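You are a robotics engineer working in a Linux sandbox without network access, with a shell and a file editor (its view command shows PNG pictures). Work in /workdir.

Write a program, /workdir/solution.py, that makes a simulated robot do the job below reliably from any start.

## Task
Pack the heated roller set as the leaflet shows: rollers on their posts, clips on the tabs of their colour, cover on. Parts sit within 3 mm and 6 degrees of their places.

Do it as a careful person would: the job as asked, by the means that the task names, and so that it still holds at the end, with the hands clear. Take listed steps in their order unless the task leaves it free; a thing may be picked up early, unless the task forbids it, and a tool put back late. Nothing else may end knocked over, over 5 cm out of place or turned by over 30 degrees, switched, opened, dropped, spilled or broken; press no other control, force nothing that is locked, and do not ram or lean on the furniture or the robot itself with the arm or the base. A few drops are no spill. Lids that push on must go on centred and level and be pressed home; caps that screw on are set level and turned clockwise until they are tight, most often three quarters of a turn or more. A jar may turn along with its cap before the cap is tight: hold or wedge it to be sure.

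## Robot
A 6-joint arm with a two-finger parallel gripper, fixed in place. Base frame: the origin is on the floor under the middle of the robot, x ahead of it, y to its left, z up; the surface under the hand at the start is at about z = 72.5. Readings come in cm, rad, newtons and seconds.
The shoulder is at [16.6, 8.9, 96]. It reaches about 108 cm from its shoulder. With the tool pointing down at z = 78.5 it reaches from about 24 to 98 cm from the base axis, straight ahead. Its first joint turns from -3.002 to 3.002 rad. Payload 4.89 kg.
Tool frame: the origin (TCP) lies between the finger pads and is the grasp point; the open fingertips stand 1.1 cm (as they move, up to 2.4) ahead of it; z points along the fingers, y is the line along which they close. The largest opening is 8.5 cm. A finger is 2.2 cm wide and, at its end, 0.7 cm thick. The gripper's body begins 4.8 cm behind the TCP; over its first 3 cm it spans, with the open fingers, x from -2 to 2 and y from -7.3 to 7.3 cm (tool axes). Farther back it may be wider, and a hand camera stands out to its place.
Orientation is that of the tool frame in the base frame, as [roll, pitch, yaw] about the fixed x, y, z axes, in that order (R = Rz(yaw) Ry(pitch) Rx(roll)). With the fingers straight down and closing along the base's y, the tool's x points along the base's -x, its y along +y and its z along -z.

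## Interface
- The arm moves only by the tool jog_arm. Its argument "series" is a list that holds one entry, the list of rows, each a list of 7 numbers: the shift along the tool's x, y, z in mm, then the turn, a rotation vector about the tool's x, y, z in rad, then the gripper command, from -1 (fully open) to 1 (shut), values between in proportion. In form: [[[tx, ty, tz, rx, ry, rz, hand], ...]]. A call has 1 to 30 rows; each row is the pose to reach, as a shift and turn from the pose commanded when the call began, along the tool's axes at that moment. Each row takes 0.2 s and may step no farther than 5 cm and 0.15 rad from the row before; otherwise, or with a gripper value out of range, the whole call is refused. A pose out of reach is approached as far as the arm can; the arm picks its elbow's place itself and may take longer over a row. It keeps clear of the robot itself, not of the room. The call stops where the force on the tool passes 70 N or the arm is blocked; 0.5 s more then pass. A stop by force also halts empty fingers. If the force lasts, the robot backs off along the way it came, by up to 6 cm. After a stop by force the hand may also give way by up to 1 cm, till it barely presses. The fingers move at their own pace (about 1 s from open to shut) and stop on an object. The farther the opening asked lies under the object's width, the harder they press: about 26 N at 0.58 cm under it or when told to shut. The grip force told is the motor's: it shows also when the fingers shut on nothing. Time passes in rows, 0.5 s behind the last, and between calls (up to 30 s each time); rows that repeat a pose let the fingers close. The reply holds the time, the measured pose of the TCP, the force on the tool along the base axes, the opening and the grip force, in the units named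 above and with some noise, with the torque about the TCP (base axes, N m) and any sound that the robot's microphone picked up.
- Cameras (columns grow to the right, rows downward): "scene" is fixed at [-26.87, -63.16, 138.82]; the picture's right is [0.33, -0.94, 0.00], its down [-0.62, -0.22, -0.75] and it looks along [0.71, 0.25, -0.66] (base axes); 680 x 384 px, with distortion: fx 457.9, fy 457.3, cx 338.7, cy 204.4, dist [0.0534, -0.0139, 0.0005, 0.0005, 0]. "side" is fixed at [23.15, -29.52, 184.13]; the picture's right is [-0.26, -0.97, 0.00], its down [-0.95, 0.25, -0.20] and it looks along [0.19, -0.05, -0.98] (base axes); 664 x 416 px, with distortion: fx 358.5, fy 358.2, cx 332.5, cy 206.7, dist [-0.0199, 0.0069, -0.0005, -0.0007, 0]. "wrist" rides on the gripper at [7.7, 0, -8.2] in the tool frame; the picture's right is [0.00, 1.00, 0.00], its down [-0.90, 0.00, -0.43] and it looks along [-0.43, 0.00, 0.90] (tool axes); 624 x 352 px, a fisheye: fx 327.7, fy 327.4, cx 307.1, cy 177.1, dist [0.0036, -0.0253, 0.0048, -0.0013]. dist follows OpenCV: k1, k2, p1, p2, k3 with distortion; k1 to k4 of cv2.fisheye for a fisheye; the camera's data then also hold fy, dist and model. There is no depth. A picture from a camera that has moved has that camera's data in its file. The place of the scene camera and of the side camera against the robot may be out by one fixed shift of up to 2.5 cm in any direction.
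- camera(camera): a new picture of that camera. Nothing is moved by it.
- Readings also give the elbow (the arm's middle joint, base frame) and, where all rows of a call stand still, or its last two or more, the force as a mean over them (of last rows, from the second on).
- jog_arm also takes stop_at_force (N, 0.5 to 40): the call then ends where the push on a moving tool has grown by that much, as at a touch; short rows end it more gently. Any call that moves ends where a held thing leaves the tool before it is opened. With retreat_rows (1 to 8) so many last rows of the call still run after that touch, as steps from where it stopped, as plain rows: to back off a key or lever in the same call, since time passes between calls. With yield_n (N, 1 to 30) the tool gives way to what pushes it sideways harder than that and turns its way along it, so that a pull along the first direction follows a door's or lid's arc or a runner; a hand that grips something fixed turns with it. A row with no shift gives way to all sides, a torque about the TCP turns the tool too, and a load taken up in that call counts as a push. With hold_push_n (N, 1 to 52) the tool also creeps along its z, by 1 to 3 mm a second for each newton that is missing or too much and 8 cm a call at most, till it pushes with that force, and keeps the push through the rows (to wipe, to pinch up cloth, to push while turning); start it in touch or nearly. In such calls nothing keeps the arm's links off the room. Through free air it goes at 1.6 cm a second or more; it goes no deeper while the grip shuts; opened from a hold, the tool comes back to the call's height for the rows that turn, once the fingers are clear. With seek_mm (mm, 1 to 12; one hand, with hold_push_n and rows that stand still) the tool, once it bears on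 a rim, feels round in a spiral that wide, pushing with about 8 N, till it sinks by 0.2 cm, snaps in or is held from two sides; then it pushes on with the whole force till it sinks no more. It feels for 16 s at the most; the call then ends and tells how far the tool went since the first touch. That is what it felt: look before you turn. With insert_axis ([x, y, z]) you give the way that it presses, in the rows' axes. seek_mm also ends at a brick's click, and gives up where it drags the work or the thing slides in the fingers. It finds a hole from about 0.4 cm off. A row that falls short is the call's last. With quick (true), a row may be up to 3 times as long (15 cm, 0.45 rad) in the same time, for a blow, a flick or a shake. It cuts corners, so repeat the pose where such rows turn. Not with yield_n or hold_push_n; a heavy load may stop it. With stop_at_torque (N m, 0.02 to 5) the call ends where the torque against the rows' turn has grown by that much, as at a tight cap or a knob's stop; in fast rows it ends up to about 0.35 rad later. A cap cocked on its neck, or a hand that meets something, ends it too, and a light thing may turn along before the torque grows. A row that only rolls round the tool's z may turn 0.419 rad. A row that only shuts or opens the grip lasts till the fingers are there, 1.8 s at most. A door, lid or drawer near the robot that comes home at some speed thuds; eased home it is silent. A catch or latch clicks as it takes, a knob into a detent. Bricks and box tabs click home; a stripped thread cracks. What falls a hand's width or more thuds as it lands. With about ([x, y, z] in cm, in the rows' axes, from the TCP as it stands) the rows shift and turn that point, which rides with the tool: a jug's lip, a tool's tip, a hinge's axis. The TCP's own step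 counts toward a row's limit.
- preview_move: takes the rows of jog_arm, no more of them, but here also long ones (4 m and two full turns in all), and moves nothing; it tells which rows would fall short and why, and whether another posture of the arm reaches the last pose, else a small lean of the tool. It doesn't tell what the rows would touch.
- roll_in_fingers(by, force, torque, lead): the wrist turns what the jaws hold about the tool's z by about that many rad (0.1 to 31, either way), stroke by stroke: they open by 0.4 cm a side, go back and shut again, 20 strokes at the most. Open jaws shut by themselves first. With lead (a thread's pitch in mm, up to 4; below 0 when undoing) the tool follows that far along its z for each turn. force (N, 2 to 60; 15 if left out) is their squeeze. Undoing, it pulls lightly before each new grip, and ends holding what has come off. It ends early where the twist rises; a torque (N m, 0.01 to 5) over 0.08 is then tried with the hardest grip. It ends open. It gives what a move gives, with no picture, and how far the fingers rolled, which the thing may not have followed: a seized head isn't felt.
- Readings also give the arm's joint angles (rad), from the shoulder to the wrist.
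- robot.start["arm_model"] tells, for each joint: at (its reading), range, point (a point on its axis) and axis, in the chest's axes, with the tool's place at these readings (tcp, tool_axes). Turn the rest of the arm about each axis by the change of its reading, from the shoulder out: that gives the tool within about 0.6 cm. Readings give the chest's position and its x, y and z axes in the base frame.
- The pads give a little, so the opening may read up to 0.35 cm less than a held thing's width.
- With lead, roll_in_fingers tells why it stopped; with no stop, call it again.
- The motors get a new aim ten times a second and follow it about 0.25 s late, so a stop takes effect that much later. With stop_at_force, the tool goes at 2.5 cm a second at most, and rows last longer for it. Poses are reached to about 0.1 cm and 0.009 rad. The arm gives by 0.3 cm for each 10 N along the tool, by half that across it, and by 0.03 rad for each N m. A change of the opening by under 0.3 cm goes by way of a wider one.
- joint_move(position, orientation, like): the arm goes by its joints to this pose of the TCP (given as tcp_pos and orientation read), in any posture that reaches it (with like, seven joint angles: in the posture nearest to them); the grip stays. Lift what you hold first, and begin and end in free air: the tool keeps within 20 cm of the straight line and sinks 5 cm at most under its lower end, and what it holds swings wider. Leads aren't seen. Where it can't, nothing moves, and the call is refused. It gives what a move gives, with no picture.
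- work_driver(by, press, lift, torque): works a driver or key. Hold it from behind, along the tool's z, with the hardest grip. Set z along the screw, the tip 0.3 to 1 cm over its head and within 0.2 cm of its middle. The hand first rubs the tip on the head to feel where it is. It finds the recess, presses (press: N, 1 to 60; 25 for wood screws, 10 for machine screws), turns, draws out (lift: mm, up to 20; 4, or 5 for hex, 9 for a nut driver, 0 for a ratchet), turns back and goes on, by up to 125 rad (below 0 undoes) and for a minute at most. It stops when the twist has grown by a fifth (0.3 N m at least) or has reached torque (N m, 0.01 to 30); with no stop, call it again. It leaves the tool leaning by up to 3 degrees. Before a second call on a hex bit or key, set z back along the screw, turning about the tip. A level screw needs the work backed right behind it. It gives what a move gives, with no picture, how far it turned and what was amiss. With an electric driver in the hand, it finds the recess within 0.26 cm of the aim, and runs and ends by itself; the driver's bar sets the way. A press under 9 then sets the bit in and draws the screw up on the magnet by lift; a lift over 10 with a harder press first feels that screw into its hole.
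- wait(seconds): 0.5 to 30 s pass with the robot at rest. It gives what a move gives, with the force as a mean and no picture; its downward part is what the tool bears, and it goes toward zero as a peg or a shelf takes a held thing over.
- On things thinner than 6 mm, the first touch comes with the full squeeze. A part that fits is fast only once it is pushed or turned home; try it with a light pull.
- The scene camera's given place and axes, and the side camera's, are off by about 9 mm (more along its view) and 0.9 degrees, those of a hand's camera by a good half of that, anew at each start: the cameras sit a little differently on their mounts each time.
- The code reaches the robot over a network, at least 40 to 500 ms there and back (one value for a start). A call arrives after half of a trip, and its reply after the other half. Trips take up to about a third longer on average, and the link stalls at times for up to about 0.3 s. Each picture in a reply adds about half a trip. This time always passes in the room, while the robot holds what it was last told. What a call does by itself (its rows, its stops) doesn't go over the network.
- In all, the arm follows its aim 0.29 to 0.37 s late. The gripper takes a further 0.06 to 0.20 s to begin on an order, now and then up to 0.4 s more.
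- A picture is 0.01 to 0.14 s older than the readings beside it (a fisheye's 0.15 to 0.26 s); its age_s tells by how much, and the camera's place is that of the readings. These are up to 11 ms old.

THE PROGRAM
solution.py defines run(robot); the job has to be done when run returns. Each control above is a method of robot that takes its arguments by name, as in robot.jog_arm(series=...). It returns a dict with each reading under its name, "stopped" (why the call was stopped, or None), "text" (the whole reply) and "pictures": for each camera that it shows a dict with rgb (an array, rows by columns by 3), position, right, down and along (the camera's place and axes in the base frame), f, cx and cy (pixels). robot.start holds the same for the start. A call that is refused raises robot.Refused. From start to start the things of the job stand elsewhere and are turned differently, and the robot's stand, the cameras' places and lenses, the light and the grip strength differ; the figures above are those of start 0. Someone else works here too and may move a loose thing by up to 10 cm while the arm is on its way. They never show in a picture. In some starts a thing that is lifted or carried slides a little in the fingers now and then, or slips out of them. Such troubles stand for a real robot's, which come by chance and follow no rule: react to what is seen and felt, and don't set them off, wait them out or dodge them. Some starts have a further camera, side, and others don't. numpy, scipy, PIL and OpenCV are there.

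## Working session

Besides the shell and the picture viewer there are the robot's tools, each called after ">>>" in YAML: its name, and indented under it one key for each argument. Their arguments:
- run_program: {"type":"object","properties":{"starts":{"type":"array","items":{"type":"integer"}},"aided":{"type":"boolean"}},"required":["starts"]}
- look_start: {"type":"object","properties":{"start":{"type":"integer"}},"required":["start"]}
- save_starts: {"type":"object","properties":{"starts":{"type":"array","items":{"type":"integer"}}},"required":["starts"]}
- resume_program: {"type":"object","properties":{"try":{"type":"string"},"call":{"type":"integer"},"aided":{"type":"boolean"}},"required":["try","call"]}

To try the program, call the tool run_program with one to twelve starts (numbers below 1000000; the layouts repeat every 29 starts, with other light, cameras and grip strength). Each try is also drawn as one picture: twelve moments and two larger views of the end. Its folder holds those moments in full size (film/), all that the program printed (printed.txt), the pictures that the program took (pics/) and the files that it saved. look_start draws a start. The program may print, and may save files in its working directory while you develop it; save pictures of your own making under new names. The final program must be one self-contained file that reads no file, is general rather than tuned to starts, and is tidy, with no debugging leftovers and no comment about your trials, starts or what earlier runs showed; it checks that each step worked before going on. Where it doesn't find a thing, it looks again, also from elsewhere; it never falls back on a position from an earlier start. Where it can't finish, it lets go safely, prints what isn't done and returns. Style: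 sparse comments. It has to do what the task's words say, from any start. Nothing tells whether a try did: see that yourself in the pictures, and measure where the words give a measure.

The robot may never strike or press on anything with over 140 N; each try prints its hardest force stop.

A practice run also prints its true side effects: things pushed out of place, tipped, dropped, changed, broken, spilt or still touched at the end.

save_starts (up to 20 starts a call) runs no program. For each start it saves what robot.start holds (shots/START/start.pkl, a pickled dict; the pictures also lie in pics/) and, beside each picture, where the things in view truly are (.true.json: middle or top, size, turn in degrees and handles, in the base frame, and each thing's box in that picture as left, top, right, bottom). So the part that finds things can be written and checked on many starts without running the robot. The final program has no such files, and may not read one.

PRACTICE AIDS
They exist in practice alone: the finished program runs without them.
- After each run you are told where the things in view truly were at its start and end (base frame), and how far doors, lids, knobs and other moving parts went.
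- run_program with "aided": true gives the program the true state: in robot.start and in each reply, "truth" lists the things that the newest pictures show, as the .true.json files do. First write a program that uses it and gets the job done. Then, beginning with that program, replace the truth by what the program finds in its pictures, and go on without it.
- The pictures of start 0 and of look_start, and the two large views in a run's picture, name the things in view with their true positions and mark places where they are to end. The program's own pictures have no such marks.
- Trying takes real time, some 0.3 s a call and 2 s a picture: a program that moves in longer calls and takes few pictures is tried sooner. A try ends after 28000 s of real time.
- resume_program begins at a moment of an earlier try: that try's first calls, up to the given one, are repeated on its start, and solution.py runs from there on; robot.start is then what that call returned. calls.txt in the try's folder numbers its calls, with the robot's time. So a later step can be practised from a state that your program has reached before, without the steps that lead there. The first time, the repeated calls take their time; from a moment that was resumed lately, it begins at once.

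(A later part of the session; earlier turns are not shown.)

```bash
cd /workdir; cat src/d_things.py src/e_bench.py
```

```text
# ---------------------------------------------------------------- shapes

class Solid:
    """An upright box in its own frame, its corners rounded in plan; a slope cuts off its front."""

    def __init__(self, T, half, low, high, rounding=0.0, slope=None):
        self.T, self.half, self.rounding, self.slope = T, np.array(half, float), rounding, slope
        self.low, self.high, self.back = low, high, inverse(T)
        self.centre = apply(T, UP * (low + high) / 2)
        self.radius = np.linalg.norm([*half, (high - low) / 2])
        self.top = self.centre[2] + abs(T[2, :3]) @ [*half, (high - low) / 2]

    def gap(self, points):
        q = apply(self.back, points)
        plan = abs(q[..., :2]) - self.half + self.rounding
        side = np.linalg.norm(np.maximum(plan, 0), axis=-1) + np.minimum(plan.max(axis=-1), 0) - self.rounding
        end = np.maximum(q[..., 2] - self.high, self.low - q[..., 2])
        gap = np.hypot(np.maximum(side, 0), np.maximum(end, 0)) + np.minimum(np.maximum(side, end), 0)
        if self.slope:
            gap = np.maximum(gap, q[..., 2] * np.cos(self.slope) - (q[..., 1] + self.half[1]) * np.sin(self.slope))
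        return gap

    def corners(self):
        x, y = self.half
        if self.rounding >= x:
            return apply(self.T, cylinder(x, self.low, self.high))
        corners = box((-x, x), (-y, y), (self.low, self.high))
        if self.slope:
            corners[:, 1] = np.maximum(corners[:, 1], corners[:, 2] / np.tan(self.slope) - y)
        return apply(self.T, corners)


def clip_pieces():
    w, h, r, slot, ceiling = 0.87, CLIP_HEIGHT, 0.6, 0.54, 2.72
    arch = [(side * (w - r + r * np.cos(a)), h - r + r * np.sin(a)) for side in (1, -1) for a in np.linspace(0, np.pi / 2, 4)]
    legs = [[(side * y, z) for y in (slot, w) for z in (0, h - r)] for side in (1, -1)]
    return [np.array([(x, y, z) for y, z in profile for x in (-w, w)])
            for profile in [arch + [(w, ceiling), (-w, ceiling)]] + legs]


def knob_piece():
    r = 0.32
    corner = KNOB_HALF - (r, r + 0.045, r) + r * unit(box((0, 1), (0, 1), (0, 1))[1:])
    return np.vstack([corner * sides for sides in box((1, -1), (1, -1), (1, -1))]) + UP * KNOB_LEVEL


PIECES = {"clip": clip_pieces(), "cover": [knob_piece()]}


class Thing:
    """A roller, a clip or the cover. Its frame has the origin under its foot; a clip's slot runs along x."""

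    def __init__(self, kind, colour):
        self.kind, self.colour = kind, colour
        self.T, self.seat, self.lost, self.range, self.views = None, None, True, np.inf, []
        self.attempts = self.searches = 0
        self.step = colour if kind == "roller" else kind
        self.radius = {"roller": ROLLER_RADIUS[colour], "clip": CLIP_HALF, "cover": KNOB_HALF[1]}[kind]
        self.level = {"roller": ROLLER_LENGTH / 2, "clip": CLIP_HEIGHT / 2, "cover": KNOB_LEVEL}[kind]

    def __str__(self):
        return "the cover" if self.kind == "cover" else f"a {self.colour} {self.kind}"

    @property
    def middle(self):
        return apply(self.T, UP * self.level)

    @property
    def upright(self):
        return self.T[2, 2] > np.cos(12 * DEG)

    def solids(self, T=None):
        T = self.T if T is None else T
        if self.kind == "cover":
            return [Solid(T, COVER_HALF, 0, COVER_HEIGHT),
                    Solid(T, KNOB_HALF[:2], COVER_HEIGHT, KNOB_LEVEL + KNOB_HALF[2])]
        return [Solid(T, [self.radius] * 2, 0, 2 * self.level, self.radius * (self.kind == "roller"))]

    def find_top(self, view):
        """Moves a standing roller under its top disc, if the picture shows that."""
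        top = apply(self.T, UP * ROLLER_LENGTH)
        centre = measure_disc(view, self.colour, top, 0.9)
        if centre is not None:
            self.T = shifted(self.T, centre - top)
        return centre is not None

    def orient(self, views, habit):
        """Turns a fallen roller end for end if its disc shows at the other end; habit decides if neither shows."""
        axis = self.T[:3, 2]
        vote = 0.05 * np.sign(axis @ habit)
        for view, side in itertools.product(views, (1, -1)):
            spots = apply(self.T, 0.3 * ring(6) + UP * self.level * (1 + side))
            facing = side * unit(view.p - spots[0]) @ axis
            if facing > 0.3 and view.sees(spots).all():
                vote += side * facing * (view.sample(view.colour[self.colour], spots).mean() - 0.45)
        log("orient", round(vote, 2))
        if vote < 0:
            self.T = self.T @ pose(UP * ROLLER_LENGTH, turn([np.pi, 0, 0]))

    def outline(self, patch, T):
        """Signed distance, over a patch, to the edge of the thing's coloured part."""
        if self.kind != "roller":
            return np.min([patch.distance(apply(T, piece)) for piece in PIECES[self.kind]], axis=0)
        body = patch.distance(apply(T, cylinder(self.radius - 0.06, RIM + 0.16, ROLLER_LENGTH - RIM)))
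        eye = apply(inverse(T), patch.eye)[2]
        near = ROLLER_LENGTH - RIM if eye > self.level else 0
        body = np.maximum(body, -patch.distance(apply(T, cylinder(self.radius, near, near + RIM))))
        if eye < ROLLER_LENGTH + 0.5:
            return body
        return np.minimum(body, patch.distance(apply(T, ring(20) * DISC_RADIUS[self.colour] + UP * ROLLER_LENGTH)))


class Patch:
    """A small undistorted cut-out of one colour, to compare outlines with."""
    SIDE = 56

    def __init__(self, view, colour, centre, radius, hiding=(), alike=()):
        self.eye, self.radius = view.p, radius
        forward = unit(centre - view.p)
        right = unit(np.cross(view.R[:, 1], forward))
        self.R = np.c_[right, np.cross(forward, right), forward]
        self.focal = self.SIDE / 2 * np.linalg.norm(centre - view.p) / radius
        steps = np.arange(self.SIDE) - (self.SIDE - 1) / 2
        self.grid = np.dstack(np.meshgrid(steps, steps)).reshape(-1, 2)
        points = view.p + np.c_[self.grid / self.focal, np.ones(len(self.grid))] @ self.R.T
        self.seen = view.sample(view.colour[colour], points)
        self.usable = view.sample(view.open * (1 - view.paint(hiding, 2)), points) > 0.99
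        self.doubtful = view.sample(view.paint(alike, 2), points) > 0.01
        self.blur = max(0.5 * self.focal / view.focal[0], 0.5)

    def distance(self, corners):
        q = (corners - self.eye) @ self.R
        q = q[:, :2] / q[:, 2:] * self.focal
        hull = q[cv2.convexHull(q.astype(np.float32), returnPoints=False).ravel()]
        normals = unit((np.roll(hull, -1, axis=0) - hull)[:, ::-1] * [1, -1])
        return (normals @ self.grid.T - (hull * normals).sum(axis=1)[:, None]).max(axis=0)

    def drawn(self, thing, T, soften=1.0):
        return 1 / (1 + np.exp(np.clip(thing.outline(self, T) / (soften * self.blur), -30, 30)))

    def misses(self, drawn):
        """Colour that is not drawn counts only where nothing else can be its source."""
        return self.usable * np.where(self.doubtful, np.maximum(drawn - self.seen, 0), drawn - self.seen)


def match(thing, patches, T):
    """How well the thing at T explains its colour in the patches, from 0 to 1."""
    near = np.concatenate([patch.usable & (thing.outline(patch, T) < 0.4 * patch.SIDE / patch.radius) for patch in patches])
    drawn = [patch.drawn(thing, T) for patch in patches]
    misses = np.concatenate([patch.misses(d) for patch, d in zip(patches, drawn)])[near]
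    drawn = np.concatenate(drawn)[near]
    seen = drawn - misses
    return 1 - misses @ misses / (drawn @ drawn + seen @ seen + 1e-6) if drawn.sum() > 20 else 0.0


def fit_outline(thing, patches, start, freedoms, axes=np.eye(3), stiffness=0.3):
    """Moves the thing from start till its outline fits. Freedoms 0-2 shift along the axes, 3-5 turn about them."""
    middle = apply(start, UP * thing.level)

    def placed(x):
        change = np.zeros(6)
        change[list(freedoms)] = x
        R = turn(axes @ change[3:] / 2)
        return pose(middle + axes @ change[:3] - R @ middle, R) @ start

    x = np.zeros(len(freedoms))
    for soften in (3.0, 1.0):
        x, _ = minimise(lambda x: np.concatenate([p.misses(p.drawn(thing, placed(x), soften)) for p in patches]
                                                 + [np.multiply(stiffness, x)]), x, nudge=0.01)
    return match(thing, patches, placed(x)), placed(x)


def measure_disc(view, colour, centre, span=0.6):
    """The centre of the coloured disc on top of a standing roller, on the level of centre, or None."""
    across, radius = ring(32), DISC_RADIUS[colour]
    for reach in (span, 0.4):
        shift, contrast, seen = view.edges(centre + across * radius, across, reach * DISC_RADIUS[colour])
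        if seen.sum() < 28:
            return None
        terms = np.c_[across[:, :2], np.ones(32)][seen]
        x, left = minimise(lambda x: terms @ x - shift[seen], np.zeros(3), 0.05)
        centre, radius = centre + (x[0], x[1], 0), radius + x[2]
    round_enough = np.percentile(abs(left), 85) < 0.07 and abs(radius / DISC_RADIUS[colour] - 1) < 0.16
    tinted = view.sample(view.colour[colour], centre + across * radius * 0.35).mean() > 0.4
    ringed = np.percentile(contrast[seen], 15) > 0.08
    return centre if round_enough and tinted and ringed else None


def find_discs(view, colour, z):
    height = view.p[2] - z
    plan = Plan(view.p, z, 1.2 * height, max(height / 220, 0.1))
    tinted, light = plan.warp(view, view.colour[colour], view.light)
    disc, rim = DISC_RADIUS[colour], ROLLER_RADIUS[colour]
    contrast = (plan.mean(light, lambda x, y: abs(np.hypot(x, y) - (disc + rim) / 2) < (rim - disc) / 3, rim)
                - plan.mean(light, lambda x, y: np.hypot(x, y) < 0.8 * disc, rim))
    score = contrast * ramp(plan.mean(tinted, lambda x, y: np.hypot(x, y) < 0.6 * disc, rim), 0.2, 0.5)
    peaks = (score > 0.12) & (score == cv2.dilate(score, np.ones((11, 11))))
    found = []
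    for point in plan.points[peaks]:
        centre = measure_disc(view, colour, point)
        if centre is not None and all(np.linalg.norm(centre - other) > 1 for other in found):
            found.append(centre)
    return found


# ---------------------------------------------------------------- what is where

def calibrate(views, mount, table):
    """The camera's true mount and the table's height, from roller tops seen in several views."""
    for view in views:
        view.remount(mount)
    sightings = [(i, k, view.project(centre)) for i, view in enumerate(views) for k, colour in enumerate(COLOURS)
                 for centre in find_discs(view, colour, table + ROLLER_LENGTH)]
    if len(sightings) < 12:
        return mount, table, False
    shot, colour, pixels = map(np.array, zip(*sightings))
    tools = np.array([view.tool for view in views])[shot]
    directions = np.array([views[i].rays(pixel) @ views[i].R for i, pixel in zip(shot, pixels)])

    def mounted(x):
        return mount @ pose(x[:3], turn(x[3:6] / 40))

    def spots(x):
        cameras = tools @ mounted(x)
        rays = np.einsum("nij,nj->ni", cameras[:, :3, :3], directions)
        reach = (table + x[6] + ROLLER_LENGTH - cameras[:, 2, 3]) / rays[:, 2]
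        return cameras[:, :2, 3] + rays[:, :2] * reach[:, None], 0.01 + 0.0006 * reach / abs(rays[:, 2])

    x = np.zeros(7)
    for limit in (3.5, 2.5, 1.5, 0.8, 0.4):
        at, noise = spots(x)
        distance = cdist(at, at) + 99 * (colour[:, None] != colour)
        nearest = np.array([distance[:, shot == i].min(axis=1) for i in shot]).T
        mutual = (distance == nearest) & (distance == nearest.T) & (shot[:, None] < shot)
        a, b = np.nonzero(mutual & (distance < limit))
        spread = np.hypot(noise[a], noise[b])[:, None]

        def misses(x):
            at = spots(x)[0]
            return np.r_[((at[a] - at[b]) / spread).ravel(), x]

        x, left = minimise(misses, x, 4 * limit, rounds=12)
    return mounted(x), table + x[6], len(a) >= 20 and np.median(abs(left)) < 1


def resting_poses(thing, tumbled):
    """Ways that a thing can rest on a level: its axes, the height of its middle, and a bonus for the usual one."""
    ways = [(np.eye(3), thing.level, 1 if thing.kind == "roller" else 4, 180, 0.03)]
    if tumbled and thing.kind != "cover":
        ways.append((turn([0, np.pi / 2, 0]), thing.radius, 8, 360, 0.0))
        ways.append((turn([np.pi, 0, 0]), thing.level, ways[0][2], 180, -0.03))
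        if thing.kind == "clip":
            ways.append((turn([np.pi / 2, 0, 0]), thing.radius, 8, 360, 0.0))
    return [(yawed(k * span / count * DEG) @ R, height, bonus) for R, height, count, span, bonus in ways
            for k in range(count)]


class Seat:
    def __init__(self, kind, colour, x, y):
        self.kind, self.colour = kind, colour
        self.local = pose((x, y, LEDGE if kind == "cover" else DECK), yawed(np.pi / 2 * (kind == "clip")))
        self.depth = {"clip": TAB_TOP - DECK, "roller": POST_TOP - DECK, "cover": DECK - LEDGE}[kind]

    def peg(self, base):
        T = base @ self.local
        if self.kind == "clip":
            return Solid(T, (0.7, 0.4), 0, self.depth)
        return Solid(T, [POST_RADIUS[self.colour]] * 2, 0, self.depth, POST_RADIUS[self.colour])


class Bench:
    """The table and everything on it, kept up to date from each picture."""

    def __init__(self, base, outline, leaflet):
        self.base, self.outline, self.table = base, outline, base[2, 3]
        self.leaflet = Solid(leaflet @ pose((0, LEAFLET_DEPTH / 2, 0)), (LEAFLET_HALF + 0.3, LEAFLET_DEPTH / 2 + 0.2),
                             0, LEAFLET_HEIGHT, slope=LEAFLET_SLOPE)
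        self.seats = ([Seat("clip", c, TAB_X, y) for c in COLOURS for y in TAB_Y[c]]
                      + [Seat("roller", c, x, POST_Y[c]) for c in COLOURS for x in POST_X[::-1]]
                      + [Seat("cover", "pink", 0, 0)])
        self.things = [Thing(seat.kind, seat.colour) for seat in self.seats]
        self.held = None
        sides = sorted(zip(outline, np.roll(outline, 1, axis=0)), key=lambda ends: np.linalg.norm(sum(ends)))
        self.walls = []
        for middle in ((a + b) / 2 for a, b in sides[1:]):
            out = unit(middle - outline.mean(axis=0))
            self.walls.append(Solid(pose((*(middle + 51 * out), 0), yawed(bearing(out))), (50, 150), 0, 250))

    def standing(self):
        return [thing for thing in self.things if thing.T is not None and thing is not self.held]

    def missing(self):
        return [thing for thing in self.things if thing.lost and thing is not self.held]

    def fallen(self, thing):
        """Whether a thing does anything but stand level on the table."""
        return thing.T[2, 2] < np.cos(1 * DEG) or abs(thing.T[2, 3] - self.table) > 0.3

    def body(self):
        return [Solid(self.base, BODY_HALF, 0, LEDGE), Solid(self.base, DECK_HALF, LEDGE, DECK)]

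    def free_seats(self, thing):
        taken = [other.seat for other in self.things if other is not thing]
        return [s for s in self.seats if (s.kind, s.colour) == (thing.kind, thing.colour) and s not in taken]

    def solids(self, without=()):
        taken = [thing.seat for thing in self.things]
        pegs = [seat.peg(self.base) for seat in self.seats[:-1] if seat not in taken]
        loose = [solid for thing in self.standing() if thing not in without for solid in thing.solids()]
        return self.body() + [self.leaflet] + self.walls + pegs + loose

    def move_base(self, base):
        for thing in self.standing():
            if thing.seat:
                thing.T = base @ inverse(self.base) @ thing.T
        self.base = base

    def tabs(self, colour):
        return [seat.peg(self.base) for seat in self.seats if seat.kind == "clip" and seat.colour == colour]

    def coloured(self, colour, without=None):
        """Known solids that show this colour."""
        return self.tabs(colour) + [thing.solids()[-1] for thing in self.standing()
                                    if thing.colour == colour and thing is not without and not thing.lost]

    def patch(self, view, thing, middle, radius=None):
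        """A patch round middle, without what may hide the thing there or be mistaken for it."""
        size = {"clip": 2.2, "roller": 3.6, "cover": 3.3}[thing.kind]
        line = sight(middle, view.p)[1:]
        others = [other.solids()[-1] for other in self.standing() if other is not thing and not other.lost]
        fixed = [seat.peg(self.base) for seat in self.seats[:-1]] + [self.leaflet] + self.body()
        hiding = [solid for solid in others + fixed if middle[2] < solid.top
                  and solid.gap(line).min() < min(size, solid.gap(middle))]
        return Patch(view, thing.colour, middle, radius or size + 0.8, [solid.corners() for solid in hiding],
                     [solid.corners() for solid in self.coloured(thing.colour, thing) if solid.gap(middle) > 0])

    def supports(self, view, pixel, thing, height, tumbled):
        """The points that the pixel may show, that far over the table, the deck, the rollers or the cover."""
        cover, deck = self.things[-1], self.body()[1]
        lowest = view.on_level(pixel, self.table + height)

        def beside(solid, point):
            return solid.gap(np.r_[point[:2], solid.top - 0.1])

        if thing.kind == "cover":
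            points = [view.on_level(pixel, self.table + height + lift) for lift in (3, 5, 7.5, DECK + ROLLER_LENGTH)]
            return [lowest] + [point for point in points if tumbled and beside(deck, point) < 14]
        raised = [deck] + (cover.solids()[:1] if cover in self.standing() else [])
        points = [view.on_level(pixel, solid.top + height) for solid in raised]
        points = [point for point, solid in zip(points, raised) if beside(solid, point) < 0]
        return points if points and beside(deck, lowest) < 0 else [lowest] + points

    def identify(self, thing, views, pixel, tumbled):
        """Resting poses that explain what the first view shows at the pixel, the best first, with their scores."""
        fits, ways = [], resting_poses(thing, tumbled)
        for height in {way[1] for way in ways}:
            for middle in self.supports(views[0], pixel, thing, height, tumbled):
                patches = [self.patch(view, thing, middle, 4.6) for view in views]
                for R, _, bonus in (way for way in ways if way[1] == height):
                    score, T = fit_outline(thing, patches, pose(middle - R[:, 2] * thing.level, R), (0, 1, 5))
                    fits.append((score + bonus, T))
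        return sorted(fits, key=lambda fit: -fit[0])

    def wanted(self, colour, kind=None):
        return [thing for thing in self.missing() if thing.colour == colour and kind in (None, thing.kind)]

    def found(self, colour, kind, T, view):
        thing = min(self.wanted(colour, kind), key=lambda t: 999 if t.T is None else apart(t.T, T))
        thing.T, thing.lost, thing.seat = T, False, None
        thing.range = np.linalg.norm(thing.middle - view.p)
        log("found", thing, T[:3, 3], T[:3, 2])

    def vacant(self, point):
        """Whether an unknown thing can have its middle there."""
        taken = [self.leaflet] + self.body() + [thing.solids()[-1] for thing in self.standing() if not thing.lost]
        return inside(self.outline, point) > -1 and all(solid.gap(point) > 0.3 for solid in taken)

    def discover_rollers(self, view, colour):
        for centre in find_discs(view, colour, self.table + ROLLER_LENGTH) if self.wanted(colour, "roller") else []:
            known = any(solid.gap(sight(centre, view.p)).min() < 0 for solid in self.coloured(colour))
            if self.wanted(colour, "roller") and self.vacant(centre - 3 * UP) and not known:
                self.found(colour, "roller", pose(centre - UP * ROLLER_LENGTH), view)

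    def discover_blobs(self, view, colour, tumbled):
        tried = np.zeros_like(view.open)
        while self.wanted(colour):
            grow = 2 + int(120 / (view.p[2] - self.table))
            known = view.paint([solid.corners() for solid in self.coloured(colour) + [self.leaflet]], grow)
            unexplained = (view.colour[colour] > 0.6) & (known + tried == 0) & (view.open > 0)
            count, labels, stats, centres = cv2.connectedComponentsWithStats(unexplained.astype(np.uint8))
            points = view.on_level(centres, self.table + 1.7)
            ranges = np.linalg.norm(points - view.p, axis=1)
            areas = stats[:, cv2.CC_STAT_AREA] * (ranges / view.focal[0]) ** 2
            blobs = [k for k in range(1, count) if areas[k] > 1.2 and ranges[k] < 1.6 * (view.p[2] - self.table)
                     and inside(self.outline, points[k]) > -6 and view.sees(points[k] + 2 * ring(8)).all()]
            if not blobs:
                return
            k = max(blobs, key=lambda k: areas[k])
            tried[labels == k] = 1
            trials = [Thing(kind, colour) for kind in ("clip", "roller", "cover") if self.wanted(colour, kind)]
            score, T, trial = max(((*self.identify(trial, [view], centres[k], tumbled)[0], trial) for trial in trials),
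                                  key=lambda fit: fit[0])
            trial.T = T
            log("blob", trial, round(score, 2), T[:3, 3], T[:3, 2])
            if trial.kind == "roller" and trial.upright and not trial.find_top(view):
                continue
            if score > (0.75 if tumbled else 0.86) and self.vacant(trial.middle):
                self.found(colour, trial.kind, trial.T, view)

    def showing(self, thing, view):
        """How much of a thing the picture could show, and how much of that has its colour."""
        patch = self.patch(view, thing, thing.middle)
        whole = patch.drawn(thing, thing.T)
        drawn = whole * patch.usable
        cover = self.things[-1]
        veiled = (thing is not cover and cover in self.standing()
                  and cover.solids()[0].gap(sight(thing.middle, view.p)[3:]).min() < 1.0)
        share = drawn.sum() / whole.sum() * view.sees(thing.middle)[0] * (not veiled)
        return patch, share, drawn @ patch.seen / (drawn @ drawn + 1e-6)

    def confirm(self, thing, view):
        """Checks a thing against a picture that shows it, and follows it if it has shifted."""
        distance, before = np.linalg.norm(thing.middle - view.p), thing.T
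        steepness = unit(view.p - thing.middle)[2]
        if steepness < 0.6 or not view.sees(thing.middle + 1.5 * ring(8)).any():
            return
        refit, has_disc = distance < 0.75 * thing.range, thing.kind == "roller" and thing.upright
        if has_disc and thing.find_top(view):
            if refit or apart(thing.T, before) > 0.3:
                thing.range = distance
            else:
                thing.T = before
            return
        patch, share, there = self.showing(thing, view)
        if share < 0.6:
            return
        if has_disc and steepness > 0.87 and view.sees(apply(thing.T, 1.8 * ring(8) + UP * ROLLER_LENGTH)).all():
            thing.lost = True
        elif refit or there < 0.7:
            score, T = fit_outline(thing, [patch], thing.T, (0, 1, 5))
            if score > 0.82:
                thing.T, thing.range = T, distance
            thing.lost = score <= 0.82 and there < 0.5
        if thing.lost: log("lost", thing, thing.T[:3, 3], round(there, 2))

    def refresh(self, *views, tumbled=True):
        for view in views:
            for thing in self.standing():
                if not thing.lost and not thing.seat:
                    self.confirm(thing, view)
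            for colour in COLOURS:
                self.discover_rollers(view, colour)
        for view, colour in itertools.product(views, COLOURS):
            self.discover_blobs(view, colour, tumbled)

    def examine(self, thing, views):
        """Works out afresh, from close pictures, just how a thing rests. False if that takes more pictures."""
        if thing.kind == "roller" and thing.upright and thing.find_top(views[0]):
            return True
        views = (views + [view for view, middle in thing.views if np.linalg.norm(middle - thing.middle) < 0.6])[:4]
        pixel = views[0].project(thing.middle)

        def refit(start, freedoms, bonus):
            patches = [self.patch(view, thing, apply(start, UP * thing.level), 4.6) for view in views]
            score, T = fit_outline(thing, patches, start, freedoms)
            return score + bonus, T

        fits = self.identify(thing, views, pixel, False) if thing.upright else []
        if thing.views and self.fallen(thing):
            fits.append(refit(thing.T, (0, 1, 5), 0.01))
        if max([score for score, _ in fits], default=0) < 0.96:
            fits += self.identify(thing, views, pixel, True)
        fits.sort(key=lambda fit: -fit[0])
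        if len(views) > 1 and fits[0][0] < 0.98:
            fits += [refit(T, range(6), -0.02) for _, T in fits[:6]]
        score, T = max(fits, key=lambda fit: fit[0])
        habit, thing.T = thing.T[:3, 2], T
        thing.lost, thing.range = score < 0.85, np.linalg.norm(thing.middle - views[0].p)
        if thing.kind == "roller":
            thing.orient(views, habit)
        thing.views = [] if thing.lost else [(view, thing.middle) for view in views]
        log("examine", thing, round(score, 3), thing.T[:3, 3], thing.T[:3, 2], len(views))
        return thing.lost or len(views) > 1 or score > 0.96 and not self.fallen(thing)

    def sits(self, thing, seat, view, slack=1.0):
        """Whether the picture shows the thing sitting squarely on that seat; None if it cannot tell."""
        place, kept = self.base @ seat.local, thing.T
        thing.T = place
        patch, share, there = self.showing(thing, view)
        if thing.kind == "roller":
            shown, T = thing.find_top(view), thing.T
            absent = view.sees(apply(place, 1.8 * ring(8) + UP * ROLLER_LENGTH)).all()
        else:
            score, T = fit_outline(thing, [patch], place, (0, 1, 5))
            shown, absent = score > 0.85 and share > 0.5, score < 0.75 and share > 0.6
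        thing.T, off = kept, inverse(place) @ T
        log("sits", thing, shown, absent, round(share, 2), off[:2, 3], round(bearing(off[:, 0]) / DEG, 1))
        if not shown:
            return False if absent else None
        limit = 0.28 if thing.kind == "roller" else 0.24
        return bool(np.linalg.norm(off[:2, 3]) < limit * slack and abs(bearing(off[:, 0])) < 5.5 * DEG * slack)

    def shows_base(self, view):
        """Whether the picture bears out the base's place."""
        base, sides = fit_base(self.base, [view])
        log("base", (inverse(self.base) @ base)[:2, 3], round(self.base_shift(base), 2), sides)
        return spans_corner(sides, 8) and self.base_shift(base) < 0.35

    def base_shift(self, base):
        corners = self.body()[1].corners()
        return np.linalg.norm(apply(base @ inverse(self.base), corners) - corners, axis=1).max()
```

```bash
cd /workdir; cat src/f_arm.py src/g_plan.py
```

```text
# ---------------------------------------------------------------- the arm

class Chain:
    """The arm's kinematics, to tell beforehand what it reaches and where its wrist will be."""

    def __init__(self, start):
        model = start["arm_model"]
        real = np.linalg.norm(model["axis"], axis=1) > 0.5
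        self.zero, self.limits = np.array(model["at"])[real], np.array(model["range"])[real]
        self.points = np.array(model["point"])[real] + start["chest position"]
        self.axes = unit(np.array(model["axis"])[real])
        self.tool = pose(np.add(model["tcp"], start["chest position"]), np.transpose(model["tool_axes"]))
        self.home = np.array(start["joint angles"])[real]
        self.start = self.forward(self.home)[0]

    def forward(self, joints):
        T, points, axes = np.eye(4), [], []
        for axis, point, R in zip(self.axes, self.points, turn(self.axes * (joints - self.zero)[:, None])):
            points.append(apply(T, point))
            axes.append(T[:3, :3] @ axis)
            T = T @ pose(point - R @ point, R)
        return T @ self.tool, np.array(points), np.array(axes)

    def azimuth(self, p):
        """The way that the arm points when its tool is at p."""
        reach = p[:2] - self.points[0, :2]
        return bearing(reach) + np.arcsin(min(13.4 / np.linalg.norm(reach), 1))

    def twist(self, T):
        """The tool's heading against the arm's azimuth, which the last joint limits."""
        return wrap(bearing(T[:, 1]) - np.pi / 2 - self.azimuth(T[:3, 3] - 14 * T[:3, 2]))

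    def solve(self, T):
        """The places of the joints with the tool at T, or None if out of reach."""
        joints = self.home.copy()
        joints[0] += self.azimuth(T[:3, 3] - 14 * T[:3, 2]) - self.azimuth(self.start[:3, 3])
        joints[5] += self.twist(self.start) - self.twist(T)
        worst = np.inf
        for count in range(25):
            now, points, axes = self.forward(joints)
            miss = np.r_[T[:3, 3] - now[:3, 3], 30 * rotvec(T[:3, :3] @ now[:3, :3].T)]
            if np.linalg.norm(miss) < 0.05:
                free = (joints > self.limits[:, 0] + 0.08) & (joints < self.limits[:, 1] - 0.08)
                return points if free.all() and joints[2] > 0.28 and abs(np.sin(joints[4])) > 0.3 else None
            if count > 4 and np.linalg.norm(miss) > 0.8 * worst:
                return None
            worst = np.linalg.norm(miss)
            J = np.r_[np.cross(axes, now[:3, 3] - points).T, 30 * axes.T]
            step = np.linalg.solve(J.T @ J + 0.5 * np.eye(6), J.T @ miss)
            joints = joints + step * min(1, 0.4 / abs(step).max())
        return None

    def between(self, A, B, stride):
        """Poses from A (left out) to B, turning the way round that the last joint allows."""
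        first, last = (bearing(T[:, 1]) for T in (A, B))
        swing = (self.twist(B) - self.twist(A)
                 + self.azimuth(B[:3, 3] - 14 * B[:3, 2]) - self.azimuth(A[:3, 3] - 14 * A[:3, 2]))
        swing += wrap(last - first - swing)
        tilt = yawed(-first) @ A[:3, :3]
        change = rotvec(tilt.T @ yawed(-last) @ B[:3, :3])
        count = int(max(np.linalg.norm(B[:3, 3] - A[:3, 3]) / stride,
                        (abs(swing) + np.linalg.norm(change)) / 0.13)) + 1
        return [pose(A[:3, 3] + t * (B[:3, 3] - A[:3, 3]), yawed(first + t * swing) @ tilt @ turn(t * change))
                for t in np.arange(1, count + 1) / count]


class Arm:
    """Moves the tool, keeping track of the commanded pose that jog_arm's rows refer to."""

    def __init__(self, robot):
        self.robot, self.reading = robot, robot.start
        self.chain = Chain(robot.start)
        self.aim, self.opening = self.tool, 8.5

    @property
    def tool(self):
        return pose(self.reading["tcp_pos"], Rotation.from_euler("xyz", self.reading["orientation"]).as_matrix())

    @property
    def width(self):
        return self.reading["gripper_width"]

    def jog(self, poses, **options):
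        back = inverse(self.aim)
        hand = 1 - 2 * self.opening / 8.5
        rows = [[float(x) for x in (*(10 * (back @ T)[:3, 3]), *rotvec(back @ T), hand)] for T in poses]
        self.reading = self.robot.jog_arm(series=[rows], **options)
        return not self.reading["stopped"]

    def move(self, *goals, stride=4.0, **options):
        """Goes through the goals; False if it was stopped on the way."""
        path = [self.aim]
        for goal in goals:
            path += self.chain.between(path[-1], goal, stride)
        path = path[1:]
        while path:
            turned = np.array([np.linalg.norm(rotvec(inverse(self.aim) @ T)) for T in path[:29]])
            count = np.argmax(turned > 2.6) or len(turned)
            part, path = path[:count], path[count:]
            done = self.jog(part if path else part + part[-1:], **options)
            miss = inverse(part[-1]) @ self.tool
            if not done or np.linalg.norm(miss[:3, 3]) > 1.0:
                self.aim = self.tool
                return False
            self.aim = part[-1] @ pose(0.4 * miss[:3, 3], turn(0.3 * rotvec(miss)))
        return True

    def grip(self, opening):
        self.opening = float(np.clip(opening, 0, 8.5))
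        self.jog([self.aim])

    def seek(self, push, width):
        """Feels straight down for the hole under a held thing."""
        self.jog([self.aim] * 3, hold_push_n=push, seek_mm=width, insert_axis=[float(x) for x in -self.aim[2, :3]])
        self.aim = self.tool


# ---------------------------------------------------------------- planning

def skin(xs, ys, zs, step):
    grid = box(*(np.linspace(a, b, int(abs(b - a) / step) + 2) for a, b in (xs, ys, zs)))
    return grid[((grid == grid[0]) | (grid == grid[-1])).any(axis=1)]


@functools.lru_cache(maxsize=None)
def hand_shape(opening, closed):
    """Balls that make up the hand, in the tool frame: x, y, z and radius."""
    fingers = finger_boxes(opening, closed)
    parts = [(skin(*b, 0.75), 0.0) for b in fingers[:2] + fingers[4:6]]
    parts += [(skin(*b, 1.2), 0.15) for b in fingers[2:4] + fingers[6:]]
    parts += [(skin((-2, 2), (-4.5, 4.5), (-7.8, -4.8), 1.6), 0.3),
              (np.vstack([ring(14) * 3.9 - UP * z for z in (8.2, 10, 12, 14)]), 0.5),
              (skin((3.5, 10), (-1.8, 1.8), (-12, -6.6), 1.6), 0.5),
              (box([0], [0], (-17, -20, -23, -26)), 5.0)]
    return np.vstack([np.c_[points, np.full(len(points), radius)] for points, radius in parts])


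def load_shape(thing, held):
    solid = thing.solids(held)[0]
    x, y = solid.half
    points = apply(held, skin((-x, x), (-y, y), (0, solid.high), 1.2))
    return np.c_[points, np.full(len(points), 0.3)]


def lean_for(up):
    """The lean that the tool has when this direction of its own frame points up."""
    return np.arctan2(-up[0], -up[2])


def plumb_axes(y):
    """Tool axes that close along y and point as nearly down as they can."""
    down = unit(y * y[2] - UP)
    return np.c_[np.cross(y, down), y, down]


Option = collections.namedtuple("Option", "cost tool opening closed seat", defaults=[None])

# Changes to a grasp that make room: what each costs, the shift in the tool frame, and the opening saved.
TIGHTER = sorted((1.5 * less + 4 * abs(x) + 1.5 * saved, (x, 0, -less), saved)
                 for less in (0, 0.4, 0.8, 1.2) for x in (0, 0.5, -0.5) for saved in (0, 0.7))


class Space:
    """Where the hand can go, with the things as they stand now."""
    AMPLE = 3.0

    def __init__(self, bench, chain, without=()):
        self.bench, self.chain = bench, chain
        self.solids = bench.solids(without)
        self.centres = np.array([solid.centre for solid in self.solids])
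        self.radii = np.array([solid.radius for solid in self.solids])

    def room(self, points, radii):
        near = (cdist(self.centres, points) - radii).min(axis=1) - self.radii < self.AMPLE
        gaps = [(self.solids[i].gap(points) - radii).min() for i in np.flatnonzero(near)]
        low = (points[:, 2] - radii - self.bench.table).min()
        return min(self.AMPLE, max(4 * low - 0.3, low / 2 - 0.3), *gaps)

    def hand_room(self, T, shape):
        return self.room(apply(T, shape[:, :3]), shape[:, 3])

    def reaches(self, T):
        joints = self.chain.solve(T)
        if joints is None:
            return False
        corners = [*joints[2:5], apply(T, -24.2 * UP)]
        links = np.vstack([np.linspace(a, b, 8) for a, b in zip(corners, corners[1:])])
        return self.room(links, 5.0) > 0.5

    def best(self, options, rise, changes=((0, (0, 0, 0), 0),)):
        """The cheapest option with room for the hand, in reach there and that far above."""
        best = None
        for option in sorted(options, key=lambda option: option.cost):
            for extra, shift, saved in changes:
                if best and option.cost + extra >= best.cost:
                    break
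                tool, opening = option.tool @ pose(shift), option.opening - saved
                room = self.hand_room(tool, hand_shape(round(opening, 1), round(option.closed, 1)))
                cost = option.cost + extra + 5 * max(1.2 - room, 0) ** 2 + 0.3 * (self.AMPLE - room)
                if room > 0.1 and (best is None or cost < best.cost):
                    if not (self.reaches(shifted(tool, UP * rise)) and self.reaches(tool)):
                        break
                    best = option._replace(cost=cost, tool=tool, opening=opening)
                elif room < -1.2 and not extra:
                    break
        return best

    def route(self, A, B, shape, floor, loaded):
        """Corners of a way from A to B: up, across with nothing of the shape under the floor, and down."""
        low = max(floor - (apply(pose(R=T[:3, :3]), shape[:, :3])[:, 2] - shape[:, 3]).min() for T in (A, B))
        low = max(low, min(A[2, 3], B[2, 3]))
        middle = self.chain.between(A, B, 1.0)
        middle = middle[len(middle) // 2]
        inward = -unit(middle[:3, 3] * (1, 1, 0))
        ways = sorted(itertools.product((0, 1, 2, 3.5, 5, 7, 10, 14, 19, 25, 32), (0, 8, 16, 26)),
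                      key=lambda way: way[0] + way[1] / 4)
        for rise, detour in ways:
            corners = [A, shifted(middle, inward * detour), B] if detour else [A, B]
            if loaded and detour and inside(self.bench.outline, corners[1][:3, 3]) < 6:
                continue
            corners = [shifted(T, UP * max(low + rise - T[2, 3], 0)) for T in corners]
            path = corners[:1] + [T for a, b in zip(corners, corners[1:]) for T in self.chain.between(a, b, 2.0)]
            if all(self.hand_room(T, shape) > 0.7 for T in path) and all(map(self.reaches, path[3:-1:3] + corners[-1:])):
                return [corners[0], *corners, corners[-1], B]
        return None

    def effort(self, T, now):
        twist = self.chain.twist(T)
        return 0.15 * abs(twist - self.chain.twist(now)) + 0.1 * twist ** 2

    def holds(self, thing):
        """Ways to take a thing: the closing axis, the width, the level along the thing, and the extra cost."""
        x, y, z = thing.T[:3, :3].T
        width, lying = 2 * thing.radius, abs(z[2]) < 0.55
        if thing.kind == "cover":
            return [(y, width, KNOB_LEVEL, 0), (x, 2 * KNOB_HALF[0], KNOB_LEVEL, 5)]
        ends = [(z, 2 * thing.level, thing.level, 6)] if lying else []
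        if thing.kind == "clip":
            level = 1.7 if lying or z[2] < 0 else 2.1
            return [(axis, width, level, extra) for axis, extra in ((y, 0), (x, 7)) if abs(axis[2]) < 0.55] + ends
        if lying:
            return [(unit(np.cross(UP, z)), width, level, 4.1 - level) for level in (4.1, 3.0, 1.9)] + ends
        sides = [unit(side - z * (side @ z)) for side in ring(36)[:18]]
        return [(side, width, 4.1 if z[2] > 0 else 1.9, 9 * abs(side[2])) for side in sides if abs(side[2]) < 0.55]

    def grasps(self, thing, now):
        for (axis, width, level, extra), side in itertools.product(self.holds(thing), (1, -1)):
            contact, plumb = apply(thing.T, UP * level), plumb_axes(side * axis)
            steps = 5 if thing.kind == "cover" else 8
            for lean in np.arange(-steps, steps + 1) * 7 * DEG:
                R = plumb @ turn([0, -lean, 0])
                top = thing.T[:3, 2] @ R
                final = np.pi / 2 if abs(top[1]) > 0.7 else lean_for(top)
                cost = extra + 3 * abs(lean) + self.effort(pose(contact, R), now)
                cost += 3 * abs(final) if -50 * DEG < final < 49 * DEG else 12 + 2 * abs(final)
                depth = 0.6 - 1.1 * abs(np.tan(lean)) if thing.kind == "cover" else 1.0
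                yield Option(cost, pose(contact + R[:, 2] * (depth - fingertip(width)), R), width + 1.4, width)

    def seatings(self, thing, held, now, width):
        if abs(lean_for(held[:3, 2])) > 38 * DEG or abs(held[1, 1]) < 0.7 and thing.kind != "cover":
            return
        yaws = range(0, 360, 10 if thing.kind == "roller" else 180)
        for (rank, seat), yaw in itertools.product(enumerate(self.bench.free_seats(thing)), yaws):
            tool = self.bench.base @ seat.local @ pose(R=yawed(yaw * DEG)) @ inverse(held)
            yield Option(2 * rank + self.effort(tool, now), tool, width + 0.8, width, seat)

    def stagings(self, thing, held, now, width):
        """Ways to set a thing down on free table: upright, or else lying with its top end within easy reach."""
        x, y, z = held[:3, :3].T
        ups = [(z, thing.level, 0)] + [(up, thing.radius, 15) for up in (x, -x, y, -y) if thing.kind != "cover"]
        size = np.linalg.norm(thing.solids()[0].half) + 1
        spots = Plan(self.bench.base[:3, 3], self.bench.table + 1, 54, 3.0).points.reshape(-1, 3)
        free = np.min([solid.gap(spots) for solid in self.solids], axis=0) - size
        edge = np.array([inside(self.bench.outline, spot) for spot in spots]) - size
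        costs = (np.maximum(7 - free, 0) + 0.5 * np.maximum(12 - edge, 0) + 99 * (np.minimum(free, edge - 1) < 0.5)
                 + 0.2 * np.maximum(abs(np.linalg.norm(spots[:, :2], axis=1) - 64) - 10, 0)
                 + 0.04 * np.linalg.norm(spots[:, :2] - now[:2, 3], axis=1))
        hand = hand_shape(round(width + 1.0, 1), round(width, 1))
        for (up, height, extra), heading in itertools.product(ups, np.arange(0, 360, 20) * DEG):
            if abs(up[1]) > 0.7 or abs(lean_for(up)) > 58 * DEG:
                continue
            R = tool_axes(heading, lean_for(up))
            offset = UP * (height - 1) - R @ apply(held, UP * thing.level)
            lift = max(-0.8 - offset[2] - (hand[:, :3] @ R[2] - hand[:, 3]).min(), 0)
            for k in np.argsort(costs)[:24]:
                tool = pose(spots[k] + offset + UP * lift, R)
                top_end = wrap(bearing(R @ z) - self.chain.azimuth(spots[k]))
                awkward = 6 * abs(abs(top_end) - 110 * DEG) if extra else 0
                if costs[k] < 50 and lift < 1.2:
                    yield Option(costs[k] + extra + awkward + 8 * lift + self.effort(tool, now), tool, width + 1.0, width)
```

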